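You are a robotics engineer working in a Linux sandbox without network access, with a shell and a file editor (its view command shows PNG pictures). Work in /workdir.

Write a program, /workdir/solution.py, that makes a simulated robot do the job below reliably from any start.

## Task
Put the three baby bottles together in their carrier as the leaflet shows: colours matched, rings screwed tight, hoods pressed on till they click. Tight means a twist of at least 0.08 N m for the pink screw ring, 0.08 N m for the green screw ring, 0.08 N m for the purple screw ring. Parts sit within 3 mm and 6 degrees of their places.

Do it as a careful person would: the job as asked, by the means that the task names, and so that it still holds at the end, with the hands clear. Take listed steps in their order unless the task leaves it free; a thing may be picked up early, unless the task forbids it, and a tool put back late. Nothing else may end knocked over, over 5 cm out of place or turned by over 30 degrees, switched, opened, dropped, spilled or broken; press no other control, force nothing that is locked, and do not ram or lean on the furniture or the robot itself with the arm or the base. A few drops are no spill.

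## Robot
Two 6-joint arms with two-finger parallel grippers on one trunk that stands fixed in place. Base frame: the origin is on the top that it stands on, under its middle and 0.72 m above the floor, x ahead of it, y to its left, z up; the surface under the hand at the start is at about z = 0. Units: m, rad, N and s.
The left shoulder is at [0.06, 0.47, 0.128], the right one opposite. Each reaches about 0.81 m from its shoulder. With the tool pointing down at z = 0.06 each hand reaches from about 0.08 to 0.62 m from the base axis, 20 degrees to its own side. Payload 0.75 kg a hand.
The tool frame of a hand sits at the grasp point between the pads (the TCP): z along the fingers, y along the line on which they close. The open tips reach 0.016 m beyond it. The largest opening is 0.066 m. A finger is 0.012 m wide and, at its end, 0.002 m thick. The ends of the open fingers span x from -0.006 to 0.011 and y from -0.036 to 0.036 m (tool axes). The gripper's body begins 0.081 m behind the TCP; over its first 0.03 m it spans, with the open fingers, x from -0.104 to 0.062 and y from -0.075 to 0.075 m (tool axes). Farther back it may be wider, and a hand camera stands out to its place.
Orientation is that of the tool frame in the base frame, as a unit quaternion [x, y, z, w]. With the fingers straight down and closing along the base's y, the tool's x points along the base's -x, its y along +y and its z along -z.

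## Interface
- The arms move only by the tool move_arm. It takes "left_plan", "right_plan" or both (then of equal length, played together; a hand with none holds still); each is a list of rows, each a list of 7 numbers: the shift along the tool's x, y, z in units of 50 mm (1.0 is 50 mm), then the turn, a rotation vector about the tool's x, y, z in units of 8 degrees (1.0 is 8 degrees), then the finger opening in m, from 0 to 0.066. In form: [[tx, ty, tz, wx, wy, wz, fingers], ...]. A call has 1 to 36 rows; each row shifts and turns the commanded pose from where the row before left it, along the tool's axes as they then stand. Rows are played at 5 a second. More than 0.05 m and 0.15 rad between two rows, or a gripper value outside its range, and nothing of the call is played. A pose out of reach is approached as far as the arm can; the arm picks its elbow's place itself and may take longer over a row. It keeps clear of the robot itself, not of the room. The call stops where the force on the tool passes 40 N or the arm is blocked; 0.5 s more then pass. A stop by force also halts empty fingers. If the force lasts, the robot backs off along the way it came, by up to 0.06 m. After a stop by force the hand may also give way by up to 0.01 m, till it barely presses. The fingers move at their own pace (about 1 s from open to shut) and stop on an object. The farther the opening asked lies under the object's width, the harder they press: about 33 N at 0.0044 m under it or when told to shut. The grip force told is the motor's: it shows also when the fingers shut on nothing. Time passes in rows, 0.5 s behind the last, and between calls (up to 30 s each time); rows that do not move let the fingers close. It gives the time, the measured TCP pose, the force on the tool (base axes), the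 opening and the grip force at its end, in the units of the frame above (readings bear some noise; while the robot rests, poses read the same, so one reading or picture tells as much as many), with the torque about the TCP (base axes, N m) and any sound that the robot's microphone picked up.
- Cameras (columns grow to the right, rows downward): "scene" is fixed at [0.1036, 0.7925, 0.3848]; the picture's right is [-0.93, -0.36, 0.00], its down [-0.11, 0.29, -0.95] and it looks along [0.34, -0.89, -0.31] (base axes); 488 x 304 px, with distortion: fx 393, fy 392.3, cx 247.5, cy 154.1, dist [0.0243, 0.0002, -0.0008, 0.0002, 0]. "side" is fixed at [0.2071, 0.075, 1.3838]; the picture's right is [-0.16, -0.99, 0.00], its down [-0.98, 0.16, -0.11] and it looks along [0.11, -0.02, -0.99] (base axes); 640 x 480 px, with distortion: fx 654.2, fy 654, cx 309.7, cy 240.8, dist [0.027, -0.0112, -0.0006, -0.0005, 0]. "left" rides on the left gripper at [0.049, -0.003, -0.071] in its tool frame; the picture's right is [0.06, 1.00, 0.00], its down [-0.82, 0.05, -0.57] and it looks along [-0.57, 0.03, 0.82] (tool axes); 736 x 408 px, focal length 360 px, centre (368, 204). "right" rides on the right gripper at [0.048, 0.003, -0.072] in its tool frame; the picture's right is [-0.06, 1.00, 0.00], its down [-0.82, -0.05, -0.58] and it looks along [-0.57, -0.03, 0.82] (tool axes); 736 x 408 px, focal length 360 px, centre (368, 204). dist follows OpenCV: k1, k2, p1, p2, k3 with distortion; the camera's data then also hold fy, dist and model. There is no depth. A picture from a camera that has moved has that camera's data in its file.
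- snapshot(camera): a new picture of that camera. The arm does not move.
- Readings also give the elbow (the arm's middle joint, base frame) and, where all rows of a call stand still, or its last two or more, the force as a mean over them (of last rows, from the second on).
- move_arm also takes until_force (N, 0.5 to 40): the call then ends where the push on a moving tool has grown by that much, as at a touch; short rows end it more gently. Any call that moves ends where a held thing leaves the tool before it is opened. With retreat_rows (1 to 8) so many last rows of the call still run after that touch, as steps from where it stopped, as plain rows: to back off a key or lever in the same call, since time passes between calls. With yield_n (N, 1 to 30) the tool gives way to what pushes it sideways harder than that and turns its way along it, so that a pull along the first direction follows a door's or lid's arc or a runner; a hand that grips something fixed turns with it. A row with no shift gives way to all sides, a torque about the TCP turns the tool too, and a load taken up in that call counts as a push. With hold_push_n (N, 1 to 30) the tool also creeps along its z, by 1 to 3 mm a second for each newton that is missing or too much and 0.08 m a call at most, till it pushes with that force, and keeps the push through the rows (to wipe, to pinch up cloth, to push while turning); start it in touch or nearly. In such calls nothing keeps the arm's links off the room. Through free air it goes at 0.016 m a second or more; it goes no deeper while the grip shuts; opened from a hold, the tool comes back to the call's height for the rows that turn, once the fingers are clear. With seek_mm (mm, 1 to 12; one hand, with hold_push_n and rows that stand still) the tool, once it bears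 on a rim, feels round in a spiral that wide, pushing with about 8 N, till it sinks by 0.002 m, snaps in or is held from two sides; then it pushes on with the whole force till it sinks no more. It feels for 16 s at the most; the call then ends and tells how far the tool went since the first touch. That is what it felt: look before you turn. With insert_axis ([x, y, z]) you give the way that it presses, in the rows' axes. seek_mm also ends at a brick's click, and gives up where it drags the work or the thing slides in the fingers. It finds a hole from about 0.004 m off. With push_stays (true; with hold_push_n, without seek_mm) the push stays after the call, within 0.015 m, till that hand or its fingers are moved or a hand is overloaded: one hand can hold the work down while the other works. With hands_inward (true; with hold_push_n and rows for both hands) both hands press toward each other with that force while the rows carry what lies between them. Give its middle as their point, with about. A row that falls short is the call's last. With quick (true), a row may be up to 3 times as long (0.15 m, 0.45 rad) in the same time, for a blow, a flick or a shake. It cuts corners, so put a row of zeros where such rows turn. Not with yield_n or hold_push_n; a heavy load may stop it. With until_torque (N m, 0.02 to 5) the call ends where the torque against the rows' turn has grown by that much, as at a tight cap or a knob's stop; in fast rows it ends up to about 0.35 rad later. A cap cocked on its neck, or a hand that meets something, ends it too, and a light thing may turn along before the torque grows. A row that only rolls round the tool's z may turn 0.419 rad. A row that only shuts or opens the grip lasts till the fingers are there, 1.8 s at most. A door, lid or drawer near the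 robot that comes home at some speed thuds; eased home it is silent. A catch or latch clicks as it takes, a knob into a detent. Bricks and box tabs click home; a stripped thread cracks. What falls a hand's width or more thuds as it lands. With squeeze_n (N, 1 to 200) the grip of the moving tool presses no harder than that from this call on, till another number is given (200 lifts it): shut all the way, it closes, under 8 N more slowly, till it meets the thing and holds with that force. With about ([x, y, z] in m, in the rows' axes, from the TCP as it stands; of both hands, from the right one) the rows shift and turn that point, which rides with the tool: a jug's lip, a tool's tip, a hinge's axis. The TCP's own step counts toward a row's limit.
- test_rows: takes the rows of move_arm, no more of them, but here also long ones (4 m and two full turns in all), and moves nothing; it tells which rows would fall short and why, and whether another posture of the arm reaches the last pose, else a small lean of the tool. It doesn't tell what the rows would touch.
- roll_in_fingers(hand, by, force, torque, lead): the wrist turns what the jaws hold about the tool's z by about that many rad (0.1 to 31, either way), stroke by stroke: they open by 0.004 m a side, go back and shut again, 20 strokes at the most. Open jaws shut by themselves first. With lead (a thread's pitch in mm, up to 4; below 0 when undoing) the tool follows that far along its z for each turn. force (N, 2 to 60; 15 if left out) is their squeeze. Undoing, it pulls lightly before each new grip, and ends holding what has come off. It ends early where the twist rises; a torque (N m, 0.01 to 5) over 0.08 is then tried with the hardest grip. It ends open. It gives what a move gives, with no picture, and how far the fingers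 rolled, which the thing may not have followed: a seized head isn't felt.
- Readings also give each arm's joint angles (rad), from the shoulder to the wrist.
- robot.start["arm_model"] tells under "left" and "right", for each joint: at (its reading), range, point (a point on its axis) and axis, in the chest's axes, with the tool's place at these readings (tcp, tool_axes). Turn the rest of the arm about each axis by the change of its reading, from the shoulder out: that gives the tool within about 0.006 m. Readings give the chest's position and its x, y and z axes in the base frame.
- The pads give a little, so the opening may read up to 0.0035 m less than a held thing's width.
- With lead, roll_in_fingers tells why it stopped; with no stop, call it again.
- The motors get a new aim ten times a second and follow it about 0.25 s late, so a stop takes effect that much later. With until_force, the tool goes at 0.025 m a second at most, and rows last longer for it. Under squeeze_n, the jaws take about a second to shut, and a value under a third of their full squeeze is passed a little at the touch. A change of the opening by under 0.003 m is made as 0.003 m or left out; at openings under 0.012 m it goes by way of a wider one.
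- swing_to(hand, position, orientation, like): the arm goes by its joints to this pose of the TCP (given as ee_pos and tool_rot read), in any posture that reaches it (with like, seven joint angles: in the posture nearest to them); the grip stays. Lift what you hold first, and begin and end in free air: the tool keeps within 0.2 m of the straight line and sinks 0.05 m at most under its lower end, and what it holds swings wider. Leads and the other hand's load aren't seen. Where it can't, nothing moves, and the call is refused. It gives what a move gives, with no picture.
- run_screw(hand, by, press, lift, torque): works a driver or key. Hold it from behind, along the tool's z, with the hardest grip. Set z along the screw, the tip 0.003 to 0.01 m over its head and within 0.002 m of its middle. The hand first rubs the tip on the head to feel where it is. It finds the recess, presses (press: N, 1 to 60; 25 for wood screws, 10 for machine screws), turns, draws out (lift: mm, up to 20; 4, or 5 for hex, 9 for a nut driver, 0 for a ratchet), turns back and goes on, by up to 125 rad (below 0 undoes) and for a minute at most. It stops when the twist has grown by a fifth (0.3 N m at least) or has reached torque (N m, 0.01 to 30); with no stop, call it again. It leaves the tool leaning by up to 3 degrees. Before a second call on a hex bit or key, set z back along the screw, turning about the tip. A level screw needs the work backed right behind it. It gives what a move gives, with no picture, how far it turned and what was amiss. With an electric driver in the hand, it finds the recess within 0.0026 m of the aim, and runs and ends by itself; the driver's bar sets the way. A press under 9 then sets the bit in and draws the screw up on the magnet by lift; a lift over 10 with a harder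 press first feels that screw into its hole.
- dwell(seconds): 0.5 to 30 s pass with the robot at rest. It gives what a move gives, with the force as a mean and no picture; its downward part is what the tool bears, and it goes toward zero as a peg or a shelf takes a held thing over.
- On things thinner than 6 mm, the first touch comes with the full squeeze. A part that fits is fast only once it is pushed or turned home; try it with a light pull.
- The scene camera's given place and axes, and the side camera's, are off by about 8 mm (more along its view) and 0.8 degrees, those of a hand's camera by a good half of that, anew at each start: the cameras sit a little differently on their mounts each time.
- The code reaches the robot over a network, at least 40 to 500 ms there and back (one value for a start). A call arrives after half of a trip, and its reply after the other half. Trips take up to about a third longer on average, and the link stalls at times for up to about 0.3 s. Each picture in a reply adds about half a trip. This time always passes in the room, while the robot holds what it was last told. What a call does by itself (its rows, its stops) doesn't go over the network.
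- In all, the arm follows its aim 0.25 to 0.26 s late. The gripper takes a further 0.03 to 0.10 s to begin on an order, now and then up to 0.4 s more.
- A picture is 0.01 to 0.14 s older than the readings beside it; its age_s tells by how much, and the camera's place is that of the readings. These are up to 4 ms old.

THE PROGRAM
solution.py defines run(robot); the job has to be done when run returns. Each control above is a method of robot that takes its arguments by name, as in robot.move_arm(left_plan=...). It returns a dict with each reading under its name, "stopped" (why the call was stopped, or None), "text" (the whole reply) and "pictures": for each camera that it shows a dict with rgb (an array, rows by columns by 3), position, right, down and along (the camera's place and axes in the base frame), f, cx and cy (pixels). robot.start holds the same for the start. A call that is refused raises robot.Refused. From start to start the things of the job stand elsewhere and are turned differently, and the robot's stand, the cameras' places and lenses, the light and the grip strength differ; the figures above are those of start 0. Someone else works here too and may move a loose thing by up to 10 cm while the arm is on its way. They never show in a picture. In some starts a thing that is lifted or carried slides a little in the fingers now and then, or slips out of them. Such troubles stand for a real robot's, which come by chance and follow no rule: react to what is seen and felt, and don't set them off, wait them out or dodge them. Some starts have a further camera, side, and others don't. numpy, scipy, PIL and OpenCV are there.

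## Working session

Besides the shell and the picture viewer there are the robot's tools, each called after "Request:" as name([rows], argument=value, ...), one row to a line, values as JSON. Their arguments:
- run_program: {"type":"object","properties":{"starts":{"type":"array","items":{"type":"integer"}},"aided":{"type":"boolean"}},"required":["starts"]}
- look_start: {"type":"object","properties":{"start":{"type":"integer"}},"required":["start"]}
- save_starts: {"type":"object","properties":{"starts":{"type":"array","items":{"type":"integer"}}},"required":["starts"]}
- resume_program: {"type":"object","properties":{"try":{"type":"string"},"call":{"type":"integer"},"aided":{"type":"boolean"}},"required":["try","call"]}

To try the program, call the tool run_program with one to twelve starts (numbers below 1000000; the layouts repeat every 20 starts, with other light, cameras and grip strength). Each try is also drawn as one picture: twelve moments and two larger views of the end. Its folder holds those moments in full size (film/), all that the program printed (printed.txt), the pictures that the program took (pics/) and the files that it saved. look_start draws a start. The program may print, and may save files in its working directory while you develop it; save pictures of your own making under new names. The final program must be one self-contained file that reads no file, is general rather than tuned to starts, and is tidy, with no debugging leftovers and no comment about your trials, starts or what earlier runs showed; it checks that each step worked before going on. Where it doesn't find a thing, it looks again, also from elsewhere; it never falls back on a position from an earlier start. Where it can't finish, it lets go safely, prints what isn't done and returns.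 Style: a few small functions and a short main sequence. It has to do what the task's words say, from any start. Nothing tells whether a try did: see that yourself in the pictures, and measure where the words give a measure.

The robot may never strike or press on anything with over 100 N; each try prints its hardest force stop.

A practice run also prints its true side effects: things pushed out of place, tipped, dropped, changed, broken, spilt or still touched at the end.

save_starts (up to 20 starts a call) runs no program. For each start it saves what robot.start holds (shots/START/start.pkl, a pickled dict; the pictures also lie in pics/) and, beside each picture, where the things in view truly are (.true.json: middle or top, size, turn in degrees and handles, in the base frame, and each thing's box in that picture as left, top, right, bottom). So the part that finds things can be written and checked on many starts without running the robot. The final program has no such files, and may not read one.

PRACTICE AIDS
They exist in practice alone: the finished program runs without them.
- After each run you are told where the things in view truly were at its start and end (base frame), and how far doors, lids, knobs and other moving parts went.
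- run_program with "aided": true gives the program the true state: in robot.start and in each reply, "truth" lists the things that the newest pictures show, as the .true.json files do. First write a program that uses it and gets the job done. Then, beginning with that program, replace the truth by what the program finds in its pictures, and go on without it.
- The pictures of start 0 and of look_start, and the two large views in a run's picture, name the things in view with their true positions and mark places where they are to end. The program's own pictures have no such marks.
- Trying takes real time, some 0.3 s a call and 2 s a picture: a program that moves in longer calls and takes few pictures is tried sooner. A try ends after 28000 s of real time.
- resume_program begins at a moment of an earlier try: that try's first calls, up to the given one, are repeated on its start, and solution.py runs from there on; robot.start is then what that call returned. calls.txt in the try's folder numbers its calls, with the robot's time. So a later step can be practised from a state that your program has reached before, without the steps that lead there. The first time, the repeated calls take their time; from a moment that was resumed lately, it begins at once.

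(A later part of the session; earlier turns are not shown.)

```bash
cd /workdir; cat w/src/10_geom.py w/src/20_vision.py
```

```text
"""Assemble three baby bottles in their carrier: bottles, valves, teats, screw rings, hoods.

The hand cameras do all the seeing. Each arm first calibrates itself on the carrier's sockets and on
its own fingers; after that every part is located by fitting its outline, on the table and in the hand.
Units are metres and radians, except where a name says degrees.
"""
import itertools
from dataclasses import dataclass, replace

import cv2
import numpy as np
from scipy.spatial.transform import Rotation

UP = np.array([0.0, 0.0, 1.0])
COLOURS = ("pink", "green", "purple")
HUES = {"pink": 348, "green": 105, "purple": 265, "blue": 200, "amber": 38}
MAT_TOP = 0.008
SOCKET_FLOOR = 0.016
SOCKET_PITCH = 0.088
WIDE_OPEN = 0.066


class Trouble(Exception):
    """A step did not work; the message says what was seen or felt."""


# ---------------------------------------------------------------- geometry

def unit(v):
    return v / (np.linalg.norm(v, axis=-1, keepdims=True) + 1e-12)


def turn(vector):
    return cv2.Rodrigues(np.asarray(vector, float))[0]


def rotvec(R):
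    return Rotation.from_matrix(R).as_rotvec()


def spin(axis, angle):
    """Rotation about the x (0), y (1) or z (2) axis."""
    return turn(np.eye(3)[axis] * angle)


def angle_between(a, b):
    return np.arctan2(np.linalg.norm(np.cross(a, b)), np.dot(a, b))


def swing(a, b):
    """The smallest rotation that takes direction a to direction b."""
    normal = np.cross(a, b)
    if np.linalg.norm(normal) < 1e-9:
        normal = np.cross(a, [0.6, 0.8, 0.0])
    return turn(unit(normal) * angle_between(a, b))


@dataclass
class Pose:
    p: np.ndarray
    R: np.ndarray

    def __matmul__(self, other):
        return Pose(self.p + self.R @ other.p, self.R @ other.R)

    def inverse(self):
        return Pose(-self.R.T @ self.p, self.R.T)

    def apply(self, points):
        return points @ self.R.T + self.p

    def shifted(self, offset):
        return Pose(self.p + offset, self.R)

    def twist_to(self, other):
        return np.r_[other.p - self.p, rotvec(other.R @ self.R.T)]

    def twisted(self, twist):
        return Pose(self.p + twist[:3], turn(twist[3:]) @ self.R)

    @property
    def axis(self):
        return self.R[:, 2]


def upright(point):
    return Pose(np.array(point, float), np.eye(3))


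class Shape:
    """A turned part, given by its profile: (radius, height) in mm, from the foot up the outside."""

    CELL = 0.00025

    def __init__(self, profile, creases=(), step=0.002):
        self.profile = np.array(profile, float) / 1000
        self.radius, self.height = self.profile.max(0)
        edge = np.diff(self.profile, axis=0)
        normal = unit(edge[:, ::-1] * [1, -1])
        circles, walls = [], []
        for i, (r, h) in enumerate(self.profile[:-1]):
            if i > 0 and r > 0 and edge[i - 1, 0] * edge[i, 1] > edge[i - 1, 1] * edge[i, 0]:
                n = int(2 * np.pi * r / step)
                circles += [(r, h, (k + 0.5) * 2 * np.pi / n, *normal[i - 1], *normal[i], i in creases) for k in range(n)]
            if normal[i, 0] > 0.05:
                n = max(1, round(np.hypot(*edge[i]) / step))
                walls += [(*(self.profile[i] + edge[i] * (k + 0.5) / n), *normal[i], side) for k in range(n) for side in (1, -1)]
        self.circles, self.walls = np.array(circles).T, np.array(walls).T
        section = np.zeros((480, 320), np.uint8)
        corners = np.round((self.profile / self.CELL + [160, 20]) * 16).astype(np.int32)
        cv2.fillPoly(section, [corners], 1, shift=4)
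        section[:, :160] = section[:, 160:][:, ::-1]
        self.section = cv2.erode(section, np.ones((3, 3), np.uint8))[:, 160:] > 0

    def contour(self, eye):
        """Points, tangents and outward normals of the edges seen from eye, and which are outline."""
        rho, azimuth = np.hypot(eye[0], eye[1]) + 1e-9, np.arctan2(eye[1], eye[0])
        r, h, a, nr0, nh0, nr1, nh1, crease = self.circles
        front0 = nr0 * (rho * np.cos(a) - r) + nh0 * (eye[2] - h) > 0
        front1 = nr1 * (rho * np.cos(a) - r) + nh1 * (eye[2] - h) > 0
        outline = front0 != front1
        on_circles = np.array([r, h, a, nr0 + nr1, nh0 + nh1, 0 * r + 1, outline])[:, outline | (front0 & (crease > 0))]
        r, h, nr, nh, side = self.walls
        cosine = (nr * r + nh * (h - eye[2])) / (nr * rho)
        on_walls = np.array([r, h, side * np.arccos(np.clip(cosine, -1, 1)), nr, nh, 0 * r, 0 * r + 1])[:, abs(cosine) < 1]
        r, h, a, nr, nh, round_, outline = np.hstack([on_circles, on_walls])[..., None]
        out = np.hstack([np.cos(a + azimuth), np.sin(a + azimuth), 0 * a])
        tangents = np.where(round_ > 0, np.cross(UP, out), UP * nr - out * nh)
        return out * r + UP * h, tangents, out * nr + UP * nh, outline[:, 0] > 0

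    def hides(self, points, eye):
        """Which points (in the part's frame) the part hides from eye."""
        way = unit(eye - points)
        span = np.hypot(self.radius, self.height / 2)
        to_middle = UP * self.height / 2 - points
        nearest = (to_middle * way).sum(1)
        hidden = (to_middle ** 2).sum(1) - nearest ** 2 < span ** 2
        reach = np.maximum(nearest[hidden] - span, 0.001)[:, None] + np.arange(0, 2 * span, 0.0013)
        path = points[hidden, None] + way[hidden, None] * reach[..., None]
        column = np.minimum(np.hypot(path[..., 0], path[..., 1]) / self.CELL + 0.5, 159).astype(int)
        row = np.clip(path[..., 2] / self.CELL + 20.5, 0, 479).astype(int)
        hidden[hidden] = self.section[row, column].any(1)
        return hidden

    def radius_at(self, height):
        row = self.section[int(np.clip(height, 0.001, self.height - 0.001) / self.CELL) + 20]
        return (np.nonzero(row)[0].max() + 1) * self.CELL


SHAPES = {
    "socket": Shape([(26.6, 0), (31.3, 0), (31.3, 28), (28.6, 28), (26.6, 26), (26.6, 0.1)], (2, 4), 0.003),
    "bottle": Shape([(0, 0), (23.5, 0), (26, 3), (26, 77), (24.5, 83), (20.9, 87.5), (19.6, 89), (19.6, 104), (16.4, 104),
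                     (16.4, 88), (0, 88)], (7, 8), 0.003),
    "valve": Shape([(0, 0), (14.5, 0), (16, 2), (16, 11.6), (19.1, 11.6), (19.1, 14.7), (7, 14.7), (7, 24), (6, 25), (0, 25)],
                   (5,), 0.0015),
    "teat": Shape([(0, 0), (19, 0), (19, 3.2), (14.5, 3.2), (14.4, 14), (12.4, 19.8), (8.5, 24), (5.1, 29), (5.6, 32.5),
                   (6, 37), (4, 41), (0, 41)], (2,), 0.0015),
    "ring": Shape([(21, 0), (24.6, 0), (24.6, 17), (20.7, 17), (20.7, 23), (15, 23), (15, 18), (21, 18), (21, 0.1)], (4, 5)),
    "hood": Shape([(0, 0), (24.8, 0), (24.8, 26), (23.3, 33), (19.5, 40), (13, 44), (6, 46), (0, 46)]),
}


@dataclass(eq=False)
class Thing:
    kind: str
    colour: str
    pose: Pose  # of the middle of its foot

    @property
    def shape(self):
        return SHAPES[self.kind]

    @property
    def name(self):
        return f"{self.colour} {self.kind}"

    @property
    def middle(self):
        return self.point(self.shape.height / 2)

    def point(self, height):
        return self.pose.p + self.pose.axis * height


# ---------------------------------------------------------------- pictures

# The visible outline of a finger in the tool frame; y counts from the pad.
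FINGER_OUTLINE = np.array([[17.3, 22.3, -30], [8.18, 2.19, 15.8], [6.61, 0.06, 15.8], [-1.41, -0.05, 15.6], [-19.8, 5.12, -35]]) / 1000


def finger_outline(opening, side):
    return (FINGER_OUTLINE + [0, opening / 2, 0]) * [1, side, 1]


class View:
    """A hand camera's picture, with the joint readings and finger opening that go with it."""

    def __init__(self, picture, arm, joints, opening):
        self.arm, self.joints, self.opening = arm, joints, opening
        self.focal, self.centre = picture["f"], np.array([picture["cx"], picture["cy"]]) - 0.5
        image = cv2.GaussianBlur(picture["rgb"].astype(np.float32), (0, 0), 0.7)
        pixels = image[::4, ::4].reshape(-1, 3)
        pixels = pixels[(pixels.mean(1) > 50) & (pixels.max(1) < 252)]
        chroma, grey = pixels / pixels.mean(1, keepdims=True), np.ones(3)
        for tolerance in (0.2, 0.1, 0.05):
            greyish = abs(chroma - grey).max(1) < tolerance
            grey = np.median(chroma[greyish], 0) if greyish.sum() > 100 else grey
        self.image = (image / grey).astype(np.float32)
        self.size = np.array(image.shape[1::-1])
        self.tints = {}
        self.relocate()

    def relocate(self):
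        """Take over the arm's present calibration."""
        self.tool = self.arm.tool_at(self.joints)
        self.camera = self.tool @ self.arm.mount()
        self.free = np.ones(self.size[::-1], np.uint8)
        for side in (1, -1):
            outline = finger_outline(self.opening, side)
            root = np.array([[-0.028, side * (self.opening / 2 + 0.007), -0.06], [0.02, side * 0.2, -0.06], [0.021, side * 0.2, -0.03]])
            corners = self.project(self.tool.apply(np.vstack([outline, root])))
            cv2.fillPoly(self.free, [np.round(corners).astype(np.int32)], 0)
        self.free = cv2.erode(self.free, np.ones((7, 7), np.uint8), borderType=cv2.BORDER_CONSTANT, borderValue=0) > 0

    def project(self, points):
        local = (points - self.camera.p) @ self.camera.R
        return local[..., :2] / np.maximum(local[..., 2:], 1e-3) * self.focal + self.centre

    def ray(self, pixel):
        return unit(self.camera.R @ np.r_[(pixel - self.centre) / self.focal, 1])

    def lookup(self, layer, pixels):
        index = np.clip(np.round(pixels), 0, self.size - 1).astype(int)
        return layer[index[..., 1], index[..., 0]]

    def tint(self, colour):
        """How surely each pixel has this colour, from 0 to 255."""
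        if colour not in self.tints:
            hue, saturation, value = cv2.split(cv2.cvtColor(self.image, cv2.COLOR_RGB2HSV))
            vivid = np.clip((saturation * value / (value + 15) - 0.09) / 0.12, 0, 1)
            alike = np.clip((32 - abs((hue - HUES[colour] + 180) % 360 - 180)) / 10, 0, 1)
            self.tints[colour] = (255 * vivid * alike).astype(np.uint8)
        return self.tints[colour]

    def slopes(self, points, normals):
        """How far each point's image moves along its normal when the point moves."""
        local = (points - self.camera.p) @ self.camera.R
        inward = -(normals * local[:, :2]).sum(1) / local[:, 2]
        return np.column_stack([normals, inward]) @ self.camera.R.T * (self.focal / local[:, 2:])

    def visible_contour(self, thing, others=()):
        """The thing's edges that nothing hides: points, pixels, outward normals, outline flags."""
        eye = thing.pose.inverse().apply(self.camera.p)
        local, tangents, normals, outline = thing.shape.contour(eye)
        points = thing.pose.apply(local)
        pixels = self.project(points)
        keep = self.lookup(self.free, pixels) & (points[:, 2] > -0.01)
        for body in (thing, *others):
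            into = body.pose.inverse()
            keep[keep] = ~body.shape.hides(into.apply(points[keep]), into.apply(self.camera.p))
        points, pixels = points[keep], pixels[keep]
        across = unit(self.project(points + 1e-4 * tangents[keep] @ thing.pose.R.T) - pixels)[:, ::-1] * [1, -1]
        outward = self.project(points + 1e-4 * normals[keep] @ thing.pose.R.T) - pixels
        return points, pixels, across * np.sign((across * outward).sum(1))[:, None], outline[keep]


def scan(layer, pixels, normals, offsets):
    """Profiles of an image layer across edges."""
    total = 0
    for along in (-1.5, 0, 1.5):
        spots = (pixels + along * normals[:, ::-1] * [1, -1])[:, None] + normals[:, None] * offsets[:, None]
        spots = spots.astype(np.float32)
        total = total + cv2.remap(layer, spots[..., 0], spots[..., 1], cv2.INTER_LINEAR, borderMode=cv2.BORDER_REPLICATE) / 3
    return total


def strongest(steps, offsets, window):
    """Offset and height of each profile's best peak, favouring those near the middle."""
    rows = np.arange(len(steps))
    k = np.clip(np.argmax(steps * np.exp(-0.5 * (offsets / window) ** 2), 1), 1, len(offsets) - 2)
    for _ in range(2):
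        k = np.clip(k + np.argmax([steps[rows, k - 1], steps[rows, k], steps[rows, k + 1]], 0) - 1, 1, len(offsets) - 2)
    before, peak, after = steps[rows, k - 1], steps[rows, k], steps[rows, k + 1]
    fine = np.clip((before - after) / (2 * np.minimum(before - 2 * peak + after, -1e-6)), -1, 1)
    return offsets[k] + (offsets[1] - offsets[0]) * fine, peak * (peak >= np.maximum(before, after))


def find_edges(view, thing, window, others=()):
    """Pair the thing's contour with edges in the picture: points, pixels, normals, and the number tried.

    Wide windows look for the border of the thing's colour, narrow ones for any sharp edge.
    """
    points, pixels, normals, outline = view.visible_contour(thing, others)
    if window > 3:
        points, pixels, normals = points[outline], pixels[outline], normals[outline]
    if len(points) == 0:
        return points, pixels, normals, 0
    offsets = np.arange(-window - 2, window + 2.1, 0.5)
    if window > 3:
        profile = scan(view.tint(thing.colour), pixels, normals, offsets)
        shift, height = strongest(np.maximum(profile[:, :-6] - profile[:, 6:], 0), offsets[3:-3], window)
        found = height > 70
    else:
        profile = scan(view.image, pixels, normals, offsets)
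        shift, height = strongest(np.linalg.norm(profile[:, 2:] - profile[:, :-2], axis=2), offsets[1:-1], window)
        found = height > 4
    pixels = pixels + normals * shift[:, None]
    found &= view.lookup(view.free, pixels)
    return points[found], pixels[found], normals[found], len(points)


def misfit(view, points, pixels, normals):
    return ((view.project(points) - pixels) * normals).sum(1)


def robust_step(errors, jacobian, scale, drift, spread):
    """One Gauss-Newton step that discounts outliers and holds drift (from a prior) within its spread."""
    weighted = jacobian.T / (scale ** 2 + errors ** 2) / 4
    return -np.linalg.solve(weighted @ jacobian + np.diag(spread ** -2.0), weighted @ errors + drift / spread ** 2)


def fit(views, things, others=(), slack=(0.01, 0.01, 0.3), windows=(14, 8, 4, 2.5, 1.5, 1.5)):
    """Move things, as one rigid group, onto their edges in the views.

    slack is how far they may plausibly be off: sideways, in height and in tilt.
    """
    spread = np.array([slack[0], slack[0], slack[1], slack[2], slack[2], max(slack[2], 0.1)])
    first = group = upright(np.mean([thing.middle for thing in things], 0))
    members = [group.inverse() @ thing.pose for thing in things]
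    for window in windows:
        matches = [(view, *find_edges(view, thing, window, [*others, *(t for t in things if t is not thing)])[:3])
                   for view in views for thing in things]
        matches = [(view, group.inverse().apply(points), pixels, normals) for view, points, pixels, normals in matches]
        for scale in (window, window / 2, window / 3, window / 3):
            errors, jacobian = [], []
            for view, local, pixels, normals in matches:
                points = group.apply(local)
                slopes = view.slopes(points, normals)
                errors.append(misfit(view, points, pixels, normals))
                jacobian.append(np.hstack([slopes, np.cross(points - group.p, slopes)]))
            group = group.twisted(robust_step(np.concatenate(errors), np.vstack(jacobian), scale, first.twist_to(group), spread))
        for thing, member in zip(things, members):
            thing.pose = group @ member


def agreement(views, thing, others=(), tolerance=1.2):
    """The share of the thing's visible outline that has its colour inside and an edge at the right place."""
    good = tried = 0
    for view in views:
        _, pixels, normals, outline = view.visible_contour(thing, others)
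        pixels, normals = pixels[outline], normals[outline]
        if len(pixels) < 10:
            continue
        offsets = np.arange(-4, 4.1, 0.5)
        profile = scan(view.image, pixels, normals, offsets)
        shift, height = strongest(np.linalg.norm(profile[:, 2:] - profile[:, :-2], axis=2), offsets[1:-1], 2)
        coloured = scan(view.tint(thing.colour), pixels, normals, np.array([-6, -4, -2.5])).max(1) > 100
        good += (coloured & (height > 4) & (abs(shift) < tolerance)).sum()
        tried += len(pixels)
    return good / (tried + 10)


def template_scores(views, kind, colour, places):
    """For upright things at many places: how well the colour ends at their outline, over all views."""
    shape = SHAPES[kind]
    heights = np.linspace(0.15, 0.85, 3) * shape.height
    total, count = np.zeros(len(places)), np.zeros(len(places))
    for view in views:
        away = unit((places - view.camera.p) * [1, 1, 0])
        aside = np.cross(UP, away)
        pairs = [(UP * h + side * aside * shape.radius_at(h), side * aside) for h in heights for side in (1, -1)]
        sight = unit(places - view.camera.p)
        over = np.cross(sight, aside)
        for side in (1, -1):
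            extent = shape.profile @ np.array([abs((over * away).sum(1)), side * over[:, 2]])
            pairs += [(side * over * extent.max(0)[:, None], side * over)] * 2
        for rim, outward in pairs:
            inner, outer = view.project(places + rim - 0.004 * outward), view.project(places + rim + 0.005 * outward)
            seen = view.lookup(view.free, inner) & view.lookup(view.free, outer)
            total += seen * (view.lookup(view.tint(colour), inner) / 255) * (1 - view.lookup(view.tint(colour), outer) / 255)
            count += seen
    return total / (count + 4)


def best_places(places, scores, count, apart=0.02):
    """The highest local peaks of a score map."""
    scores, peaks = scores.copy(), []
    while len(peaks) < count and len(scores) and scores.max() > 0.2:
        peaks.append(places[scores.argmax()])
        scores[np.linalg.norm(places - peaks[-1], axis=1) < apart] = 0
    return peaks


def coloured_places(views, kind, colour):
    """The places on the table where a thing of this kind would stand in a patch of its colour."""
    x, y = np.meshgrid(np.arange(0.0, 0.64, 0.004), np.arange(-0.62, 0.62, 0.004))
    places = np.column_stack([x.ravel(), y.ravel(), np.full(x.size, MAT_TOP * 0.75)])
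    votes, seen = np.zeros(len(places)), np.zeros(len(places))
    for view in views:
        pixels = view.project(places + UP * SHAPES[kind].height / 2)
        free = view.lookup(view.free, pixels)
        votes += free & (view.lookup(cv2.dilate(view.tint(colour), np.ones((31, 31), np.uint8)), pixels) > 128)
        seen += free
    return places[votes > 0.5 * seen]


def facing(views, thing, most=4):
    """The views that show the most of a thing."""
    amounts = [len(view.visible_contour(thing)[0]) / np.linalg.norm(view.camera.p - thing.middle) for view in views]
    return [views[k] for k in np.argsort(amounts)[::-1][:most] if amounts[k] > 0]


def search(views, kind, colour, count, others):
    """Candidates for things of one kind and colour that stand on the table: (agreement, thing), best first."""
    places = coloured_places(views, kind, colour)
    for other in others:
        places = places[np.linalg.norm((places - other.middle)[:, :2], axis=1) > other.shape.radius + 0.008]
    found = []
    for place in best_places(places, template_scores(views, kind, colour, places), count + 2):
        thing = Thing(kind, colour, upright(place))
        best = facing(views, thing)
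        if best:
            fit(best, [thing], others, (0.01, 0.005, 0.3), (8, 6, 4, 2.5, 2))
            found.append((agreement(best, thing, others, 1.6), thing))
    return sorted(found, key=lambda candidate: -candidate[0])
```

```bash
cd /workdir; cat w/src/30_arm.py w/src/40_calib.py w/x_survey.py w/build.sh w/rec.py w/ld.py w/truth.py w/mont.py
```

```text
# ---------------------------------------------------------------- arms

UPPER_ARM, FOREARM, HAND = np.array([0.05955, 0, 0.3]), 0.3, 0.1997
FINGERS_DOWN = np.diag([-1.0, 1, -1])
JOINT_LOW = np.array([-3.0, -1.75, 0.27, -2.2, 0.2, -2.95])
JOINT_HIGH = np.array([3.0, 1.19, 2.95, 2.2, 2.15, 2.95])
# Calibration: joint offsets (6), shift (3) and tilt (2) of the arm's foot, shift (3) and turn (3) of its camera.
CALIBRATION_SPREAD = np.r_[0.015, 0.01, 0.01, 0.04, 0.04, 0.03, 0.006, 0.006, 0.003, 0.006, 0.006, [0.006] * 3, [0.01] * 3]


def picture_axes(picture):
    return Rotation.from_matrix(np.column_stack([picture["right"], picture["down"], picture["along"]])).as_matrix()


class Arm:
    """One arm: its kinematics, what its readings mean in truth, and its motion against joint friction."""

    def __init__(self, robot, side):
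        self.robot, self.side = robot, side
        self.mirror = np.array([-1, 1, 1, -1, 1, -1]) if side == "left" else np.ones(6)
        self.shoulder = np.add(robot.start["chest position"], robot.start["arm_model"][side]["point"][1])
        self.calibration = np.zeros(len(CALIBRATION_SPREAD))
        self.lags = np.array([[-0.003, -0.008, -0.008, -0.003, -0.003, -0.004], [0.003, 0.008, 0.008, 0.003, 0.003, 0.004]])
        self.grip, self.held = WIDE_OPEN, None
        self.read(robot.start)
        self.aim = self.joints.copy()
        self.aim_known = False
        picture = robot.start["pictures"][side]
        model = self.nominal(np.delete(robot.start["arm_model"][side]["at"], 2) * self.mirror)
        self.given_mount = model.inverse() @ Pose(np.array(picture["position"]), picture_axes(picture))

    def nominal(self, q):
        R = spin(2, q[0]) @ spin(1, q[1])
        p = self.shoulder + R @ UPPER_ARM
        R = R @ spin(1, q[2] - np.pi / 2)
        p = p + R[:, 0] * FOREARM
        R = R @ spin(0, q[3]) @ spin(1, q[4]) @ spin(0, q[5]) @ spin(1, np.pi / 2)
        return Pose(p + R[:, 2] * HAND, R)

    def foot(self, calibration):
        tilt = turn([*calibration[9:11], 0])
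        return Pose(self.shoulder + calibration[6:9] - tilt @ self.shoulder, tilt)

    def tool_at(self, q, calibration=None):
        """Where the tool truly is at these joint readings."""
        calibration = self.calibration if calibration is None else calibration
        return self.foot(calibration) @ self.nominal(q + calibration[:6])

    def mount(self, calibration=None):
        return self.given_mount.twisted((self.calibration if calibration is None else calibration)[11:])

    @property
    def tool(self):
        return self.tool_at(self.joints)

    def solve(self, tool):
        """The joint readings that truly put the tool there, or None where that is out of reach."""
        pose = self.foot(self.calibration).inverse() @ tool
        wrist, upper = pose.p - HAND * pose.axis - self.shoulder, np.linalg.norm(UPPER_ARM)
        cosine = (wrist @ wrist - upper ** 2 - FOREARM ** 2) / (2 * upper * FOREARM)
        if abs(cosine) >= 1:
            return None
        bend, kink = np.arccos(cosine), np.arctan2(UPPER_ARM[0], UPPER_ARM[2])
        waist = np.arctan2(wrist[1], wrist[0])
        lift = np.arctan2(np.hypot(*wrist[:2]), wrist[2]) - np.arctan2(FOREARM * np.sin(bend), upper + FOREARM * cosine) - kink
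        rest = (spin(2, waist) @ spin(1, lift + bend + kink - np.pi / 2)).T @ pose.R @ spin(1, -np.pi / 2)
        wrist_angles = np.arctan2(rest[1, 0], -rest[2, 0]), np.arccos(np.clip(rest[0, 0], -1, 1)), np.arctan2(rest[0, 1], rest[0, 2])
        q = np.r_[waist, lift, bend + kink, wrist_angles] - self.calibration[:6]
        return q if np.all((q > JOINT_LOW) & (q < JOINT_HIGH)) else None

    def attitude(self, point, tilt=0, roll=0, lean=0):
        """Fingers down over point, then tilted away from the shoulder, leant sideways and rolled (degrees)."""
        heading = np.arctan2(*(point - self.shoulder)[1::-1])
        tilt, roll, lean = np.radians([tilt, roll, lean])
        return spin(2, heading) @ spin(1, -tilt) @ spin(0, lean) @ FINGERS_DOWN @ spin(2, roll)

    def jacobian(self, q):
        here = self.nominal(q)
        return np.column_stack([here.twist_to(self.nominal(q + 1e-5 * step)) / 1e-5 for step in np.eye(6)])

    def read(self, reply):
        """Take in a reply; the rounded joint angles are sharpened with the finer position reading."""
        self.reply = reply
        q = np.delete(reply[f"{self.side}_joint angles"], 2) * self.mirror
        jacobian = self.jacobian(q)[:3]
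        gap = reply[f"{self.side}_ee_pos"] - self.nominal(q).p
        self.joints = q + jacobian.T @ np.linalg.solve(jacobian @ jacobian.T + 0.01 * np.eye(3), gap)
        self.opening = reply[f"{self.side}_opening"]

    def look(self):
        picture = self.robot.snapshot(camera=self.side)["pictures"][self.side]
        here, jacobian = self.nominal(self.joints), self.jacobian(self.joints)
        gap = here.twist_to(Pose(here.p, picture_axes(picture) @ self.given_mount.R.T))
        joints = self.joints + jacobian.T @ np.linalg.solve(jacobian @ jacobian.T + 0.01 * np.eye(6), gap)
        return View(picture, self, joints, self.opening)

    def play(self, aims, **options):
        """Command these joint aims, one a row. Returns the last reply."""
        poses = [self.nominal(q) for q in (self.aim, *aims)]
        steps = [a.inverse() @ b for a, b in zip(poses, poses[1:])]
        rows = [[*map(float, np.r_[step.p / 0.05, np.degrees(rotvec(step.R)) / 8, self.grip])] for step in steps]
        for first in range(0, len(rows), 36):
            self.read(self.robot.move_arm(**{f"{self.side}_plan": rows[first:first + 36]}, **options))
            if self.reply["stopped"] or "out of reach" in self.reply["text"]:
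                self.aim, self.aim_known = self.joints.copy(), False
                return self.reply
        self.aim = np.array(aims[-1])
        return self.reply

    def take_aim(self):
        """Give the arm an absolute aim where it stands, so that relative rows have a known start."""
        pose = self.nominal(self.joints)
        like = np.insert(self.joints * self.mirror, 2, 0)
        self.aim = self.joints.copy()
        self.read(self.robot.swing_to(hand=self.side, position=pose.p.tolist(), like=like.tolist(),
                                      orientation=Rotation.from_matrix(pose.R).as_quat().tolist()))
        self.aim_known = True

    def follow(self, path, pace=0.03, rest=1, **options):
        """Run through joint waypoints, about pace metres a row, leading each joint by its known lag."""
        start, goals = self.joints.copy(), []
        for a, b in zip([start, *path], path):
            size = self.nominal(a).twist_to(self.nominal(b))
            size = max(np.linalg.norm(size[:3]), np.linalg.norm(size[3:]) / 3.5, abs(b - a)[:3].max() / 4)
            rows = int(size / pace) + 1
            goals += [a + (b - a) * (k + 1) / rows for k in range(rows)]
        lead, aims, last, way = self.aim - start, [], start, np.zeros(6)
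        for goal in goals:
            way = np.where(abs(goal - last) > 2e-4, np.sign(goal - last), way)
            lead = np.where(way > 0, self.lags[1], np.where(way < 0, self.lags[0], lead))
            aims.append(goal + lead)
            last = goal
        self.play(aims + aims[-1:] * rest, **options)
        return start, way

    def glide(self, path, pace=0.03):
        """Follow a path through free air, and learn the joints' lags from where it ends."""
        start, way = self.follow(path, pace)
        if self.reply["stopped"]:
            raise Trouble(f"the {self.side} arm was stopped: {self.reply['stopped']}")
        if self.aim_known:
            lag = self.aim - self.joints
            for row, sign in zip(self.lags, (-1, 1)):
                moved = (way == sign) & (sign * (self.joints - start) > 4e-4)
                row += np.where(moved, 0.6, 0) * (np.clip(lag, -0.04, 0.04) - row)
                row += np.where((way == sign) & (abs(self.joints - start) <= 4e-4), np.clip(path[-1] - self.joints, -0.003, 0.003), 0)

    def line(self, tool, step=0.012):
        """Joint waypoints of a straight move of the tool, or None if part of it is out of reach."""
        here = self.tool
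        twist = here.twist_to(tool)
        count = int(max(np.linalg.norm(twist[:3]), np.linalg.norm(twist[3:]) / 5) / step) + 1
        path = [self.solve(here.twisted(twist * (k + 1) / count)) for k in range(count)]
        return None if path[-1] is None else [q for q in path if q is not None]

    def slide(self, tool, pace=0.02):
        path = self.line(tool)
        if path is None:
            raise Trouble(f"the {self.side} hand cannot reach {np.round(tool.p, 3)}")
        self.glide(path, pace)

    def settle(self, tool, tolerance=0.0005, tries=6):
        """Nudge the tool onto a pose close by, in spite of friction."""
        for _ in range(tries):
            error = self.tool.twist_to(tool)
            if max(np.linalg.norm(error[:2]), abs(error[2]) / 2, np.linalg.norm(error[3:]) / 20) < tolerance:
                return
            self.slide(tool)

    def set_grip(self, opening, squeeze=200):
        self.grip = opening
        self.play([self.aim] * 3, squeeze_n=squeeze)


# ---------------------------------------------------------------- calibration and survey

# Looks at the carrier: distance (m), then tilt, roll and lean of the tool (degrees).
CALIBRATION_LOOKS = [(0.36, 0, -60, 0), (0.27, 25, -80, 15), (0.22, 20, -30, -18), (0.3, 42, 0, 0), (0.2, 10, 10, 15),
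                     (0.33, 20, 40, 25), (0.25, 15, 80, -10), (0.34, -5, 30, -22), (0.26, -5, -20, 5)]


def viewpoint(arm, point, distance, tilt=0, roll=0, lean=0, off_axis=16):
    """Joints that put point in the picture's middle column, off_axis degrees from the line of the fingers."""
    sight = np.array([-np.sin(np.radians(off_axis)), 0, np.cos(np.radians(off_axis))])
    for extra in (0, 5, -8, 10, -16, 15, 20, 25, 30, 35, 40):
        R = arm.attitude(point, tilt + extra, roll, lean)
        q = arm.solve(Pose(point - R @ (sight * distance + arm.mount().p), R))
        if q is not None:
            return q
    return None


def carrier_sockets(place):
    """The sockets of a carrier at (x, y, heading)."""
    along = np.array([-np.sin(place[2]), np.cos(place[2]), 0])
    return [Thing("socket", colour, upright(np.r_[place[:2], SOCKET_FLOOR] + along * SOCKET_PITCH * k))
            for colour, k in zip(COLOURS, (1, 0, -1))]


def rim_map(view, colour, places):
    """For a socket at each place: the share of its rim in view that has its colour, less that of its surroundings."""
    angles = np.linspace(0, 2 * np.pi, 12, endpoint=False)
    circle = np.column_stack([np.cos(angles), np.sin(angles), 0 * angles])
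    rims = view.project(places[:, None] + 0.028 * circle + UP * 0.026)
    around = view.project(places[:, None] + 0.047 * circle + UP * 0.018)
    seen = view.lookup(view.free, rims)
    tint = view.tint(colour)
    return (seen * view.lookup(tint, rims)).sum(1) / 255 / (seen.sum(1) + 3) - view.lookup(tint, around).mean(1) / 255


def find_carrier(view):
    """Where one picture shows three sockets in a row: (score, (x, y, heading))."""
    step = 0.004
    x, y = np.meshgrid(np.arange(0.1, 0.62, step), np.arange(-0.45, 0.45, step), indexing="ij")
    places = np.column_stack([x.ravel(), y.ravel(), np.full(x.size, SOCKET_FLOOR)])
    pink, green, purple = (cv2.dilate(rim_map(view, colour, places).reshape(x.shape), np.ones((3, 3))) for colour in COLOURS)
    best = (-1, None)
    for heading in np.radians(np.arange(0, 360, 4)):
        shift = np.round(np.array([-np.sin(heading), np.cos(heading)]) * SOCKET_PITCH / step).astype(int)
        maps = np.array([np.roll(pink, -shift, (0, 1)), green, np.roll(purple, shift, (0, 1))])
        scores = cv2.GaussianBlur((maps.mean(0) + maps.min(0)) / 2, (0, 0), 1)
        if scores.max() > best[0]:
            best = (scores.max(), np.array([*places[scores.argmax(), :2], heading]))
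    return best


def finger_edges(views):
    """The fingers' edges in the tool frame, paired with those in the pictures' common foreground."""
    view = views[0]
    backdrop = np.log(np.percentile([v.image.mean(2) for v in views], 80, axis=0) + 5).astype(np.float32)
    pieces = [(k, t) for k, count in ((0, 20), (2, 8), (3, 30)) for t in np.linspace(0.1, 0.9, count)]
    local, ahead = (np.array([outline[k] + (outline[k + 1] - outline[k]) * (t + lead)
                              for outline in (finger_outline(view.opening, side) for side in (1, -1)) for k, t in pieces])
                    for lead in (0, 0.01))
    first = view.camera
    for window in (45, 30, 15, 6, 3, 2):
        points = view.tool.apply(local)
        pixels = view.project(points)
        normals = unit(view.project(view.tool.apply(ahead)) - pixels)[:, ::-1] * [1, -1] * -np.sign(local[:, 1:2])
        offsets = np.arange(-window - 2, window + 2.1, 0.5)
        profile = scan(backdrop, pixels, normals, offsets)
        shift, height = strongest(np.maximum(profile[:, 2:] - profile[:, :-2], 0), offsets[1:-1], window)
        pixels = pixels + normals * shift[:, None]
        keep = (height > 0.08) & np.all((pixels > 3) & (pixels < view.size - 4), 1)
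        for scale in (window, window / 2, window / 4):
            slopes = -view.slopes(points[keep], normals[keep])
            jacobian = np.hstack([slopes, np.cross(points[keep] - view.camera.p, slopes)])
            errors = misfit(view, points[keep], pixels[keep], normals[keep])
            view.camera = view.camera.twisted(robust_step(errors, jacobian, scale, first.twist_to(view.camera), CALIBRATION_SPREAD[11:]))
    view.arm.calibration[11:] = view.arm.given_mount.twist_to(view.tool.inverse() @ view.camera)
    for other in views:
        other.relocate()
    return view, local[keep], pixels[keep], normals[keep]


def socket_edges(view, place):
    """The sockets' edges in the carrier's frame, paired with those in one picture; None if they are not seen."""
    sockets = carrier_sockets(place)
    x, y = np.meshgrid(*[np.arange(-0.07, 0.071, 0.003)] * 2)
    shifts = np.column_stack([x.ravel(), y.ravel(), 0 * x.ravel()])
    shift = shifts[np.argmax(sum(rim_map(view, s.colour, s.pose.p + shifts) for s in sockets))]
    for socket in sockets:
        socket.pose = socket.pose.shifted(shift)
    fit([view], sockets, (), (0.01, 0.01, 0.07), (14, 10, 6, 4, 2.5, 1.5))
    if sorted(agreement([view], socket, sockets) for socket in sockets)[1] < 0.5:
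        return None
    carrier = sockets[1].pose @ Pose(np.zeros(3), spin(2, place[2]))
    points, pixels, normals = (np.vstack(part) for part in list(zip(*[find_edges(view, s, 1.5, sockets)[:3] for s in sockets])))
    return view, carrier.inverse().apply(points), pixels, normals


def calibrate(arms, place, on_sockets, on_fingers):
    """Adjust both arms' calibrations and the carrier's place so that all paired edges agree."""
    size = len(CALIBRATION_SPREAD)
    spread = np.r_[CALIBRATION_SPREAD, CALIBRATION_SPREAD, 1, 1, 1]
    state = np.r_[arms[0].calibration, arms[1].calibration, place]

    def seen_from_camera(view, on_hand, state):
        calibration = state[arms.index(view.arm) * size:][:size]
        if on_hand:
            return view.arm.mount(calibration).inverse()
        carrier = Pose(np.r_[state[-3:-1], SOCKET_FLOOR], spin(2, state[-1]))
        return (view.arm.tool_at(view.joints, calibration) @ view.arm.mount(calibration)).inverse() @ carrier

    def errors_at(state, match, on_hand):
        view, local, pixels, normals = match
        points = seen_from_camera(view, on_hand, state).apply(local)
        return ((points[:, :2] / points[:, 2:] * view.focal + view.centre - pixels) * normals).sum(1)

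    matches = [(match, False) for match in on_sockets] + [(match, True) for match in on_fingers]
    for scale in (20, 6, 2, 1, 0.5, 0.5):
        errors = np.concatenate([errors_at(state, *match) for match in matches])
        jacobian = np.column_stack([np.concatenate([errors_at(state + 1e-6 * step, *match) for match in matches]) - errors
                                    for step in np.eye(len(state))]) / 1e-6
        state = state + robust_step(errors, jacobian, scale, np.r_[state[:-3], 0, 0, 0], spread)
    arms[0].calibration, arms[1].calibration = state[:size], state[size:2 * size]
    return state[-3:], np.median(abs(errors))

def run(robot):
    robot=_Rec(robot)
    arms=[Arm(robot,'left'),Arm(robot,'right')]
    def park(a):
        p=np.array([.25,np.sign(a.shoulder[1])*.40,.27]); a.glide([a.solve(Pose(p,a.attitude(p,5)))])
    for a in arms: a.take_aim(); print(a.reply['text'][:200], (a.aim-a.joints)*1000)
    park(arms[1])
    a=arms[0]; a.glide([viewpoint(a,np.array([.38,0,.03]),.42,20,0,0,20)]); v=a.look()
    t=time.time(); score,place=find_carrier(v); print(score,place,time.time()-t)
    for a in arms:
        s=np.sign(a.shoulder[1])
        for d,tilt,roll,lean in CALIBRATION_LOOKS:
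            q=viewpoint(a,np.r_[place[:2],.04],d,tilt,roll*s,lean*s)
            if q is None: print('none'); continue
            a.glide([q]); print(a.side,a.tool.p,'err',(q-a.joints)*1000,'lag',(a.aim-a.joints)*1000); a.look()
        for x,y in ((.47,.25),(.36,.3),(.2,.05),(.2,.27)):
            q=viewpoint(a,np.array([x,place[1]+s*y,.02]),.38,-12,0,0,24)
            if q is None: print('none'); continue
            a.glide([q]); print(a.side,a.tool.p,'err',(q-a.joints)*1000); a.look()
        for k in range(6):
            p=np.array([.36,s*.05,.17])+np.random.default_rng(k).uniform(-.04,.04,3); T=Pose(p,a.attitude(p,15)); a.glide([a.solve(T.shifted(UP*.04))]); a.slide(T)
            for j in range(4):
                print(k,j,(a.tool.twist_to(T)*1000).round(1),((a.solve(T)-a.joints)*1000).round(1),'lag',((a.aim-a.joints)*1000).round(1)); a.slide(T)
        print(a.lags*1000); park(a)
#!/bin/bash
# dev build: src + recorder + given experiment file ; no argument: final build
cd /workdir
if [ -z "$1" ]; then cat w/src/*.py > solution.py; else (cat w/src/*.py w/rec.py; echo "import time; np.set_printoptions(precision=4, suppress=True, linewidth=200)"; cat "$@") > solution.py; fi
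cat w/src/*.py > w/lib.py
python3 -m py_compile solution.py
import pickle as _pk, builtins as _b
class _Rec:
    def __init__(s,robot):
        s._r=robot; s.Refused=robot.Refused; s.start=robot.start; s._f=open('rec.pkl','wb'); s._put('start',{},robot.start); s.n=0
    def _put(s,name,kw,o):
        o=dict(o); o['pictures']={c:{k:v for k,v in p.items() if k!='rgb'} for c,p in o.get('pictures',{}).items()}
        _pk.dump((name,kw,o),s._f); s._f.flush()
    def __getattr__(s,name):
        fn=getattr(s._r,name)
        def call(**kw):
            o=fn(**kw); s.n+=1; s._put(name,kw,o); return o
        return call
_LOGF=open('log.txt','w')
def print(*a,**k): _b.print(*a,file=_LOGF,flush=True,**k)
import pickle,glob,numpy as np
from PIL import Image
def load(run):
    out=[]; f=open(run+'/rec.pkl','rb'); files=sorted(glob.glob(run+'/pics/*.png'),key=lambda p:int(p.split('/')[-1].split('_')[0]))
    files=[p for p in files if '/000_' not in p]; k=0
    while True:
        try: name,kw,o=pickle.load(f)
        except EOFError: return out
        for c,p in o['pictures'].items():
            if name=='start': p['file']=f'{run}/pics/000_{c}.png'
            else: p['file']=files[k]; k+=1
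        out.append((name,kw,o))
def rgb(p): return dict(p,rgb=np.array(Image.open(p['file']).convert('RGB')))
import json,glob,numpy as np
def truth(i):
    T=[]
    for f in glob.glob(f'/workdir/shots/{i}/pics/*.true.json'):
        for t in json.load(open(f))['things']:
            if not any(t['name']==u['name'] and np.allclose(t['centre'],u['centre']) for u in T): T.append(t)
    return sorted(T,key=lambda t:t['name'].split()[-1]+t['name'])
if __name__=='__main__':
  for i in range(20):
    T=truth(i)
    print(i,len(T),' | '.join(f"{t['name'][:2]}{t['name'].split()[-1][:3]} {t['centre'][0]*1000:.0f},{t['centre'][1]*1000:.0f},{t['centre'][2]*1000:.0f}"+(f" T{t['tilt']}" if t['tilt'] else '')+(f" y{t['yaw']}" if 'carrier' in t['name'] else '') for t in T))
  print({(t['name'],tuple(t['size'])) for i in range(20) for t in truth(i)})
import sys
from PIL import Image, ImageDraw
def mont(files,out,cols=2,scale=1):
    ims=[Image.open(f).convert('RGB') for f in files]
    w=max(i.size[0] for i in ims); h=max(i.size[1] for i in ims)
    M=Image.new('RGB',(w*cols,h*((len(ims)+cols-1)//cols)))
    for k,im in enumerate(ims):
        ImageDraw.Draw(im).text((3,3),files[k].split('/')[-1],fill=(255,255,0)); M.paste(im,((k%cols)*w,(k//cols)*h))
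    if scale!=1: M=M.resize((int(M.size[0]*scale),int(M.size[1]*scale)),Image.LANCZOS)
    M.save(out)
if __name__=='__main__': mont(sys.argv[3:],'/workdir/w/a.png',int(sys.argv[1]),float(sys.argv[2]))
```

Request:
run_program(starts=[0,1,9,11])

```text
start 0: the program ran to its end; ended at 167 s after 131 calls; force stops 0; side effects: none; picture: runs/005_start0/film.png
truly, at the start (base frame, m): pink baby bottle middle [0.378, 0.329, 0.06], turned 96.0 degrees; air valve middle [0.29, 0.102, 0.021], turned -95.0 degrees; rubber teat middle [0.188, -0.073, 0.025], turned 162.0 degrees; green baby bottle middle [0.508, 0.31, 0.06], turned -66.0 degrees; air valve middle [0.134, 0.166, 0.013], turned -31.0 degrees; rubber teat middle [0.175, 0.008, 0.021], turned -76.0 degrees; purple baby bottle middle [0.381, 0.196, 0.06], turned 102.0 degrees; air valve middle [0.22, 0.273, 0.021], turned -133.0 degrees; rubber teat middle [0.221, 0.103, 0.029], turned 169.0 degrees; pink screw ring middle [0.5, -0.215, 0.02], turned -94.0 degrees; pink bottle hood middle [0.479, -0.33, 0.031], turned -77.0 degrees; green screw ring middle [0.4, -0.215, 0.02], turned -92.0 degrees; green bottle hood middle [0.389, -0.331, 0.031], turned -48.0 degrees; purple screw ring middle [0.298, -0.266, 0.02], turned -25.0 degrees; purple bottle hood middle [0.189, -0.183, 0.028], turned -33.0 degrees; bottle carrier middle [0.385, -0.01, 0.026], turned -90.0 degrees
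truly, at the end (base frame, m): pink baby bottle middle [0.378, 0.329, 0.06], turned 96.0 degrees; air valve middle [0.29, 0.102, 0.021], turned -95.0 degrees; rubber teat middle [0.188, -0.073, 0.025], turned 162.0 degrees; green baby bottle middle [0.508, 0.31, 0.06], turned -66.0 degrees; air valve middle [0.134, 0.166, 0.013], turned -31.0 degrees; rubber teat middle [0.175, 0.008, 0.021], turned -76.0 degrees; purple baby bottle middle [0.381, 0.196, 0.06], turned 102.0 degrees; air valve middle [0.22, 0.273, 0.021], turned -133.0 degrees; rubber teat middle [0.221, 0.103, 0.029], turned 169.0 degrees; pink screw ring middle [0.5, -0.215, 0.02], turned -94.0 degrees; pink bottle hood middle [0.479, -0.33, 0.031], turned -77.0 degrees; green screw ring middle [0.4, -0.215, 0.02], turned -92.0 degrees; green bottle hood middle [0.389, -0.331, 0.031], turned -48.0 degrees; purple screw ring middle [0.298, -0.266, 0.02], turned -25.0 degrees; purple bottle hood middle [0.189, -0.183, 0.028], turned -33.0 degrees; purple towel middle [0.309, 0.54, 0.013], its own corners [[0.376, 0.369, 0.007], [0.442, 0.633, 0.003], [0.211, 0.708, 0.005], [0.175, 0.452, 0.003]], 53% lying open

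start 1: the program ran to its end; ended at 180 s after 131 calls; force stops 0; side effects: none; picture: runs/005_start1/film.png
truly, at the start (base frame, m): pink baby bottle middle [0.419, 0.314, 0.06], turned 18.0 degrees; air valve middle [0.211, 0.217, 0.021], turned -112.0 degrees; rubber teat middle [0.207, -0.044, 0.029], turned -92.0 degrees; green baby bottle middle [0.506, 0.243, 0.06], turned -103.0 degrees; air valve middle [0.249, 0.053, 0.021], turned -74.0 degrees; rubber teat middle [0.158, 0.131, 0.021], turned -23.0 degrees; purple baby bottle middle [0.333, 0.202, 0.06], turned 41.0 degrees; air valve middle [0.295, -0.087, 0.021], turned 43.0 degrees; rubber teat middle [0.218, -0.119, 0.029], turned -154.0 degrees; pink screw ring middle [0.479, -0.234, 0.02], turned -171.0 degrees; pink bottle hood middle [0.528, -0.335, 0.031], turned 30.0 degrees; green screw ring middle [0.4, -0.215, 0.02], turned -92.0 degrees; green bottle hood middle [0.4, -0.305, 0.031], turned -84.0 degrees; purple screw ring middle [0.196, -0.289, 0.017], turned -169.0 degrees; purple bottle hood middle [0.286, -0.284, 0.031], turned 83.0 degrees; bottle carrier middle [0.385, -0.01, 0.026], turned -90.0 degrees
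truly, at the end (base frame, m): pink baby bottle middle [0.419, 0.314, 0.06], turned 18.0 degrees; air valve middle [0.211, 0.217, 0.021], turned -112.0 degrees; rubber teat middle [0.207, -0.044, 0.029], turned -92.0 degrees; green baby bottle middle [0.506, 0.243, 0.06], turned -103.0 degrees; air valve middle [0.249, 0.053, 0.021], turned -74.0 degrees; rubber teat middle [0.158, 0.131, 0.021], turned -23.0 degrees; purple baby bottle middle [0.333, 0.202, 0.06], turned 41.0 degrees; air valve middle [0.295, -0.087, 0.021], turned 43.0 degrees; rubber teat middle [0.218, -0.119, 0.029], turned -154.0 degrees; pink screw ring middle [0.479, -0.234, 0.02], turned -171.0 degrees; pink bottle hood middle [0.528, -0.335, 0.031], turned 30.0 degrees; green screw ring middle [0.4, -0.215, 0.02], turned -92.0 degrees; green bottle hood middle [0.4, -0.305, 0.031], turned -84.0 degrees; purple screw ring middle [0.196, -0.289, 0.017], turned -169.0 degrees; purple bottle hood middle [0.286, -0.284, 0.031], turned 83.0 degrees; purple towel middle [0.309, 0.54, 0.013], its own corners [[0.376, 0.369, 0.007], [0.442, 0.633, 0.003], [0.211, 0.708, 0.005], [0.175, 0.452, 0.003]], 53% lying open

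start 9: the program ran to its end; ended at 207 s after 131 calls; force stops 0; side effects: none; picture: runs/005_start9/film.png
truly, at the start (base frame, m): pink baby bottle middle [0.544, 0.181, 0.06], turned -117.0 degrees; air valve middle [0.197, -0.065, 0.018], turned 73.0 degrees; rubber teat middle [0.117, 0.035, 0.021], turned -74.0 degrees; green baby bottle middle [0.463, 0.124, 0.06], turned -89.0 degrees; air valve middle [0.276, -0.085, 0.021], turned -45.0 degrees; rubber teat middle [0.181, 0.052, 0.021], turned 71.0 degrees; purple baby bottle middle [0.401, 0.216, 0.06], turned -48.0 degrees; air valve middle [0.117, -0.232, 0.013], turned -159.0 degrees; rubber teat middle [0.21, -0.175, 0.029], turned -149.0 degrees; pink screw ring middle [0.515, -0.32, 0.02], turned 96.0 degrees; pink bottle hood middle [0.327, -0.426, 0.031], turned 103.0 degrees; green screw ring middle [0.465, -0.397, 0.02], turned -177.0 degrees; green bottle hood middle [0.405, -0.329, 0.031], turned -10.0 degrees; purple screw ring middle [0.257, -0.272, 0.02], turned -113.0 degrees; purple bottle hood middle [0.248, -0.44, 0.031], turned 10.0 degrees; bottle carrier middle [0.385, -0.11, 0.026], turned -90.0 degrees
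truly, at the end (base frame, m): pink baby bottle middle [0.544, 0.181, 0.06], turned -117.0 degrees; air valve middle [0.197, -0.065, 0.018], turned 73.0 degrees; rubber teat middle [0.117, 0.035, 0.021], turned -74.0 degrees; green baby bottle middle [0.463, 0.124, 0.06], turned -89.0 degrees; air valve middle [0.276, -0.085, 0.021], turned -45.0 degrees; rubber teat middle [0.181, 0.052, 0.021], turned 71.0 degrees; purple baby bottle middle [0.401, 0.216, 0.06], turned -48.0 degrees; air valve middle [0.117, -0.232, 0.013], turned -159.0 degrees; rubber teat middle [0.21, -0.175, 0.029], turned -149.0 degrees; pink screw ring middle [0.515, -0.32, 0.02], turned 96.0 degrees; pink bottle hood middle [0.327, -0.426, 0.031], turned 103.0 degrees; green screw ring middle [0.465, -0.397, 0.02], turned -177.0 degrees; green bottle hood middle [0.405, -0.329, 0.031], turned -10.0 degrees; purple screw ring middle [0.257, -0.272, 0.02], turned -113.0 degrees; purple bottle hood middle [0.248, -0.44, 0.031], turned 10.0 degrees; purple towel middle [0.309, 0.44, 0.013], its own corners [[0.376, 0.269, 0.007], [0.442, 0.533, 0.003], [0.211, 0.608, 0.005], [0.175, 0.352, 0.003]], 53% lying open

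start 11: the program ran to its end; ended at 219 s after 131 calls; force stops 0; side effects: none; picture: runs/005_start11/film.png
truly, at the start (base frame, m): pink baby bottle middle [0.554, 0.38, 0.06], turned 54.0 degrees; air valve middle [0.252, 0.353, 0.021], turned -68.0 degrees; rubber teat middle [0.208, -0.069, 0.029], turned 1.0 degrees; green baby bottle middle [0.349, 0.383, 0.06], turned 86.0 degrees; air valve middle [0.106, 0.244, 0.013], turned 153.0 degrees; rubber teat middle [0.215, 0.129, 0.029], turned 87.0 degrees; purple baby bottle middle [0.446, 0.305, 0.06], turned -154.0 degrees; air valve middle [0.279, 0.168, 0.021], turned -1.0 degrees; rubber teat middle [0.254, 0.067, 0.029], turned 40.0 degrees; pink screw ring middle [0.5, -0.115, 0.02], turned -94.0 degrees; pink bottle hood middle [0.481, -0.204, 0.031], turned -169.0 degrees; green screw ring middle [0.377, -0.124, 0.02], turned 83.0 degrees; green bottle hood middle [0.4, -0.247, 0.031], turned -31.0 degrees; purple screw ring middle [0.291, -0.208, 0.02], turned 93.0 degrees; purple bottle hood middle [0.208, -0.172, 0.031], turned 104.0 degrees; bottle carrier middle [0.385, 0.09, 0.026], turned -90.0 degrees
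truly, at the end (base frame, m): pink baby bottle middle [0.554, 0.38, 0.06], turned 54.0 degrees; air valve middle [0.252, 0.353, 0.021], turned -68.0 degrees; rubber teat middle [0.208, -0.069, 0.029], turned 1.0 degrees; green baby bottle middle [0.349, 0.383, 0.06], turned 86.0 degrees; air valve middle [0.106, 0.244, 0.013], turned 153.0 degrees; rubber teat middle [0.215, 0.129, 0.029], turned 87.0 degrees; purple baby bottle middle [0.446, 0.305, 0.06], turned -154.0 degrees; air valve middle [0.279, 0.168, 0.021], turned -1.0 degrees; rubber teat middle [0.254, 0.067, 0.029], turned 40.0 degrees; pink screw ring middle [0.5, -0.115, 0.02], turned -94.0 degrees; pink bottle hood middle [0.481, -0.204, 0.031], turned -169.0 degrees; green screw ring middle [0.377, -0.124, 0.02], turned 83.0 degrees; green bottle hood middle [0.4, -0.247, 0.031], turned -31.0 degrees; purple screw ring middle [0.291, -0.208, 0.02], turned 93.0 degrees; purple bottle hood middle [0.208, -0.172, 0.031], turned 104.0 degrees; purple towel middle [0.309, 0.64, 0.013], its own corners [[0.376, 0.469, 0.007], [0.442, 0.733, 0.003], [0.211, 0.808, 0.005], [0.175, 0.552, 0.003]], 53% lying open
```

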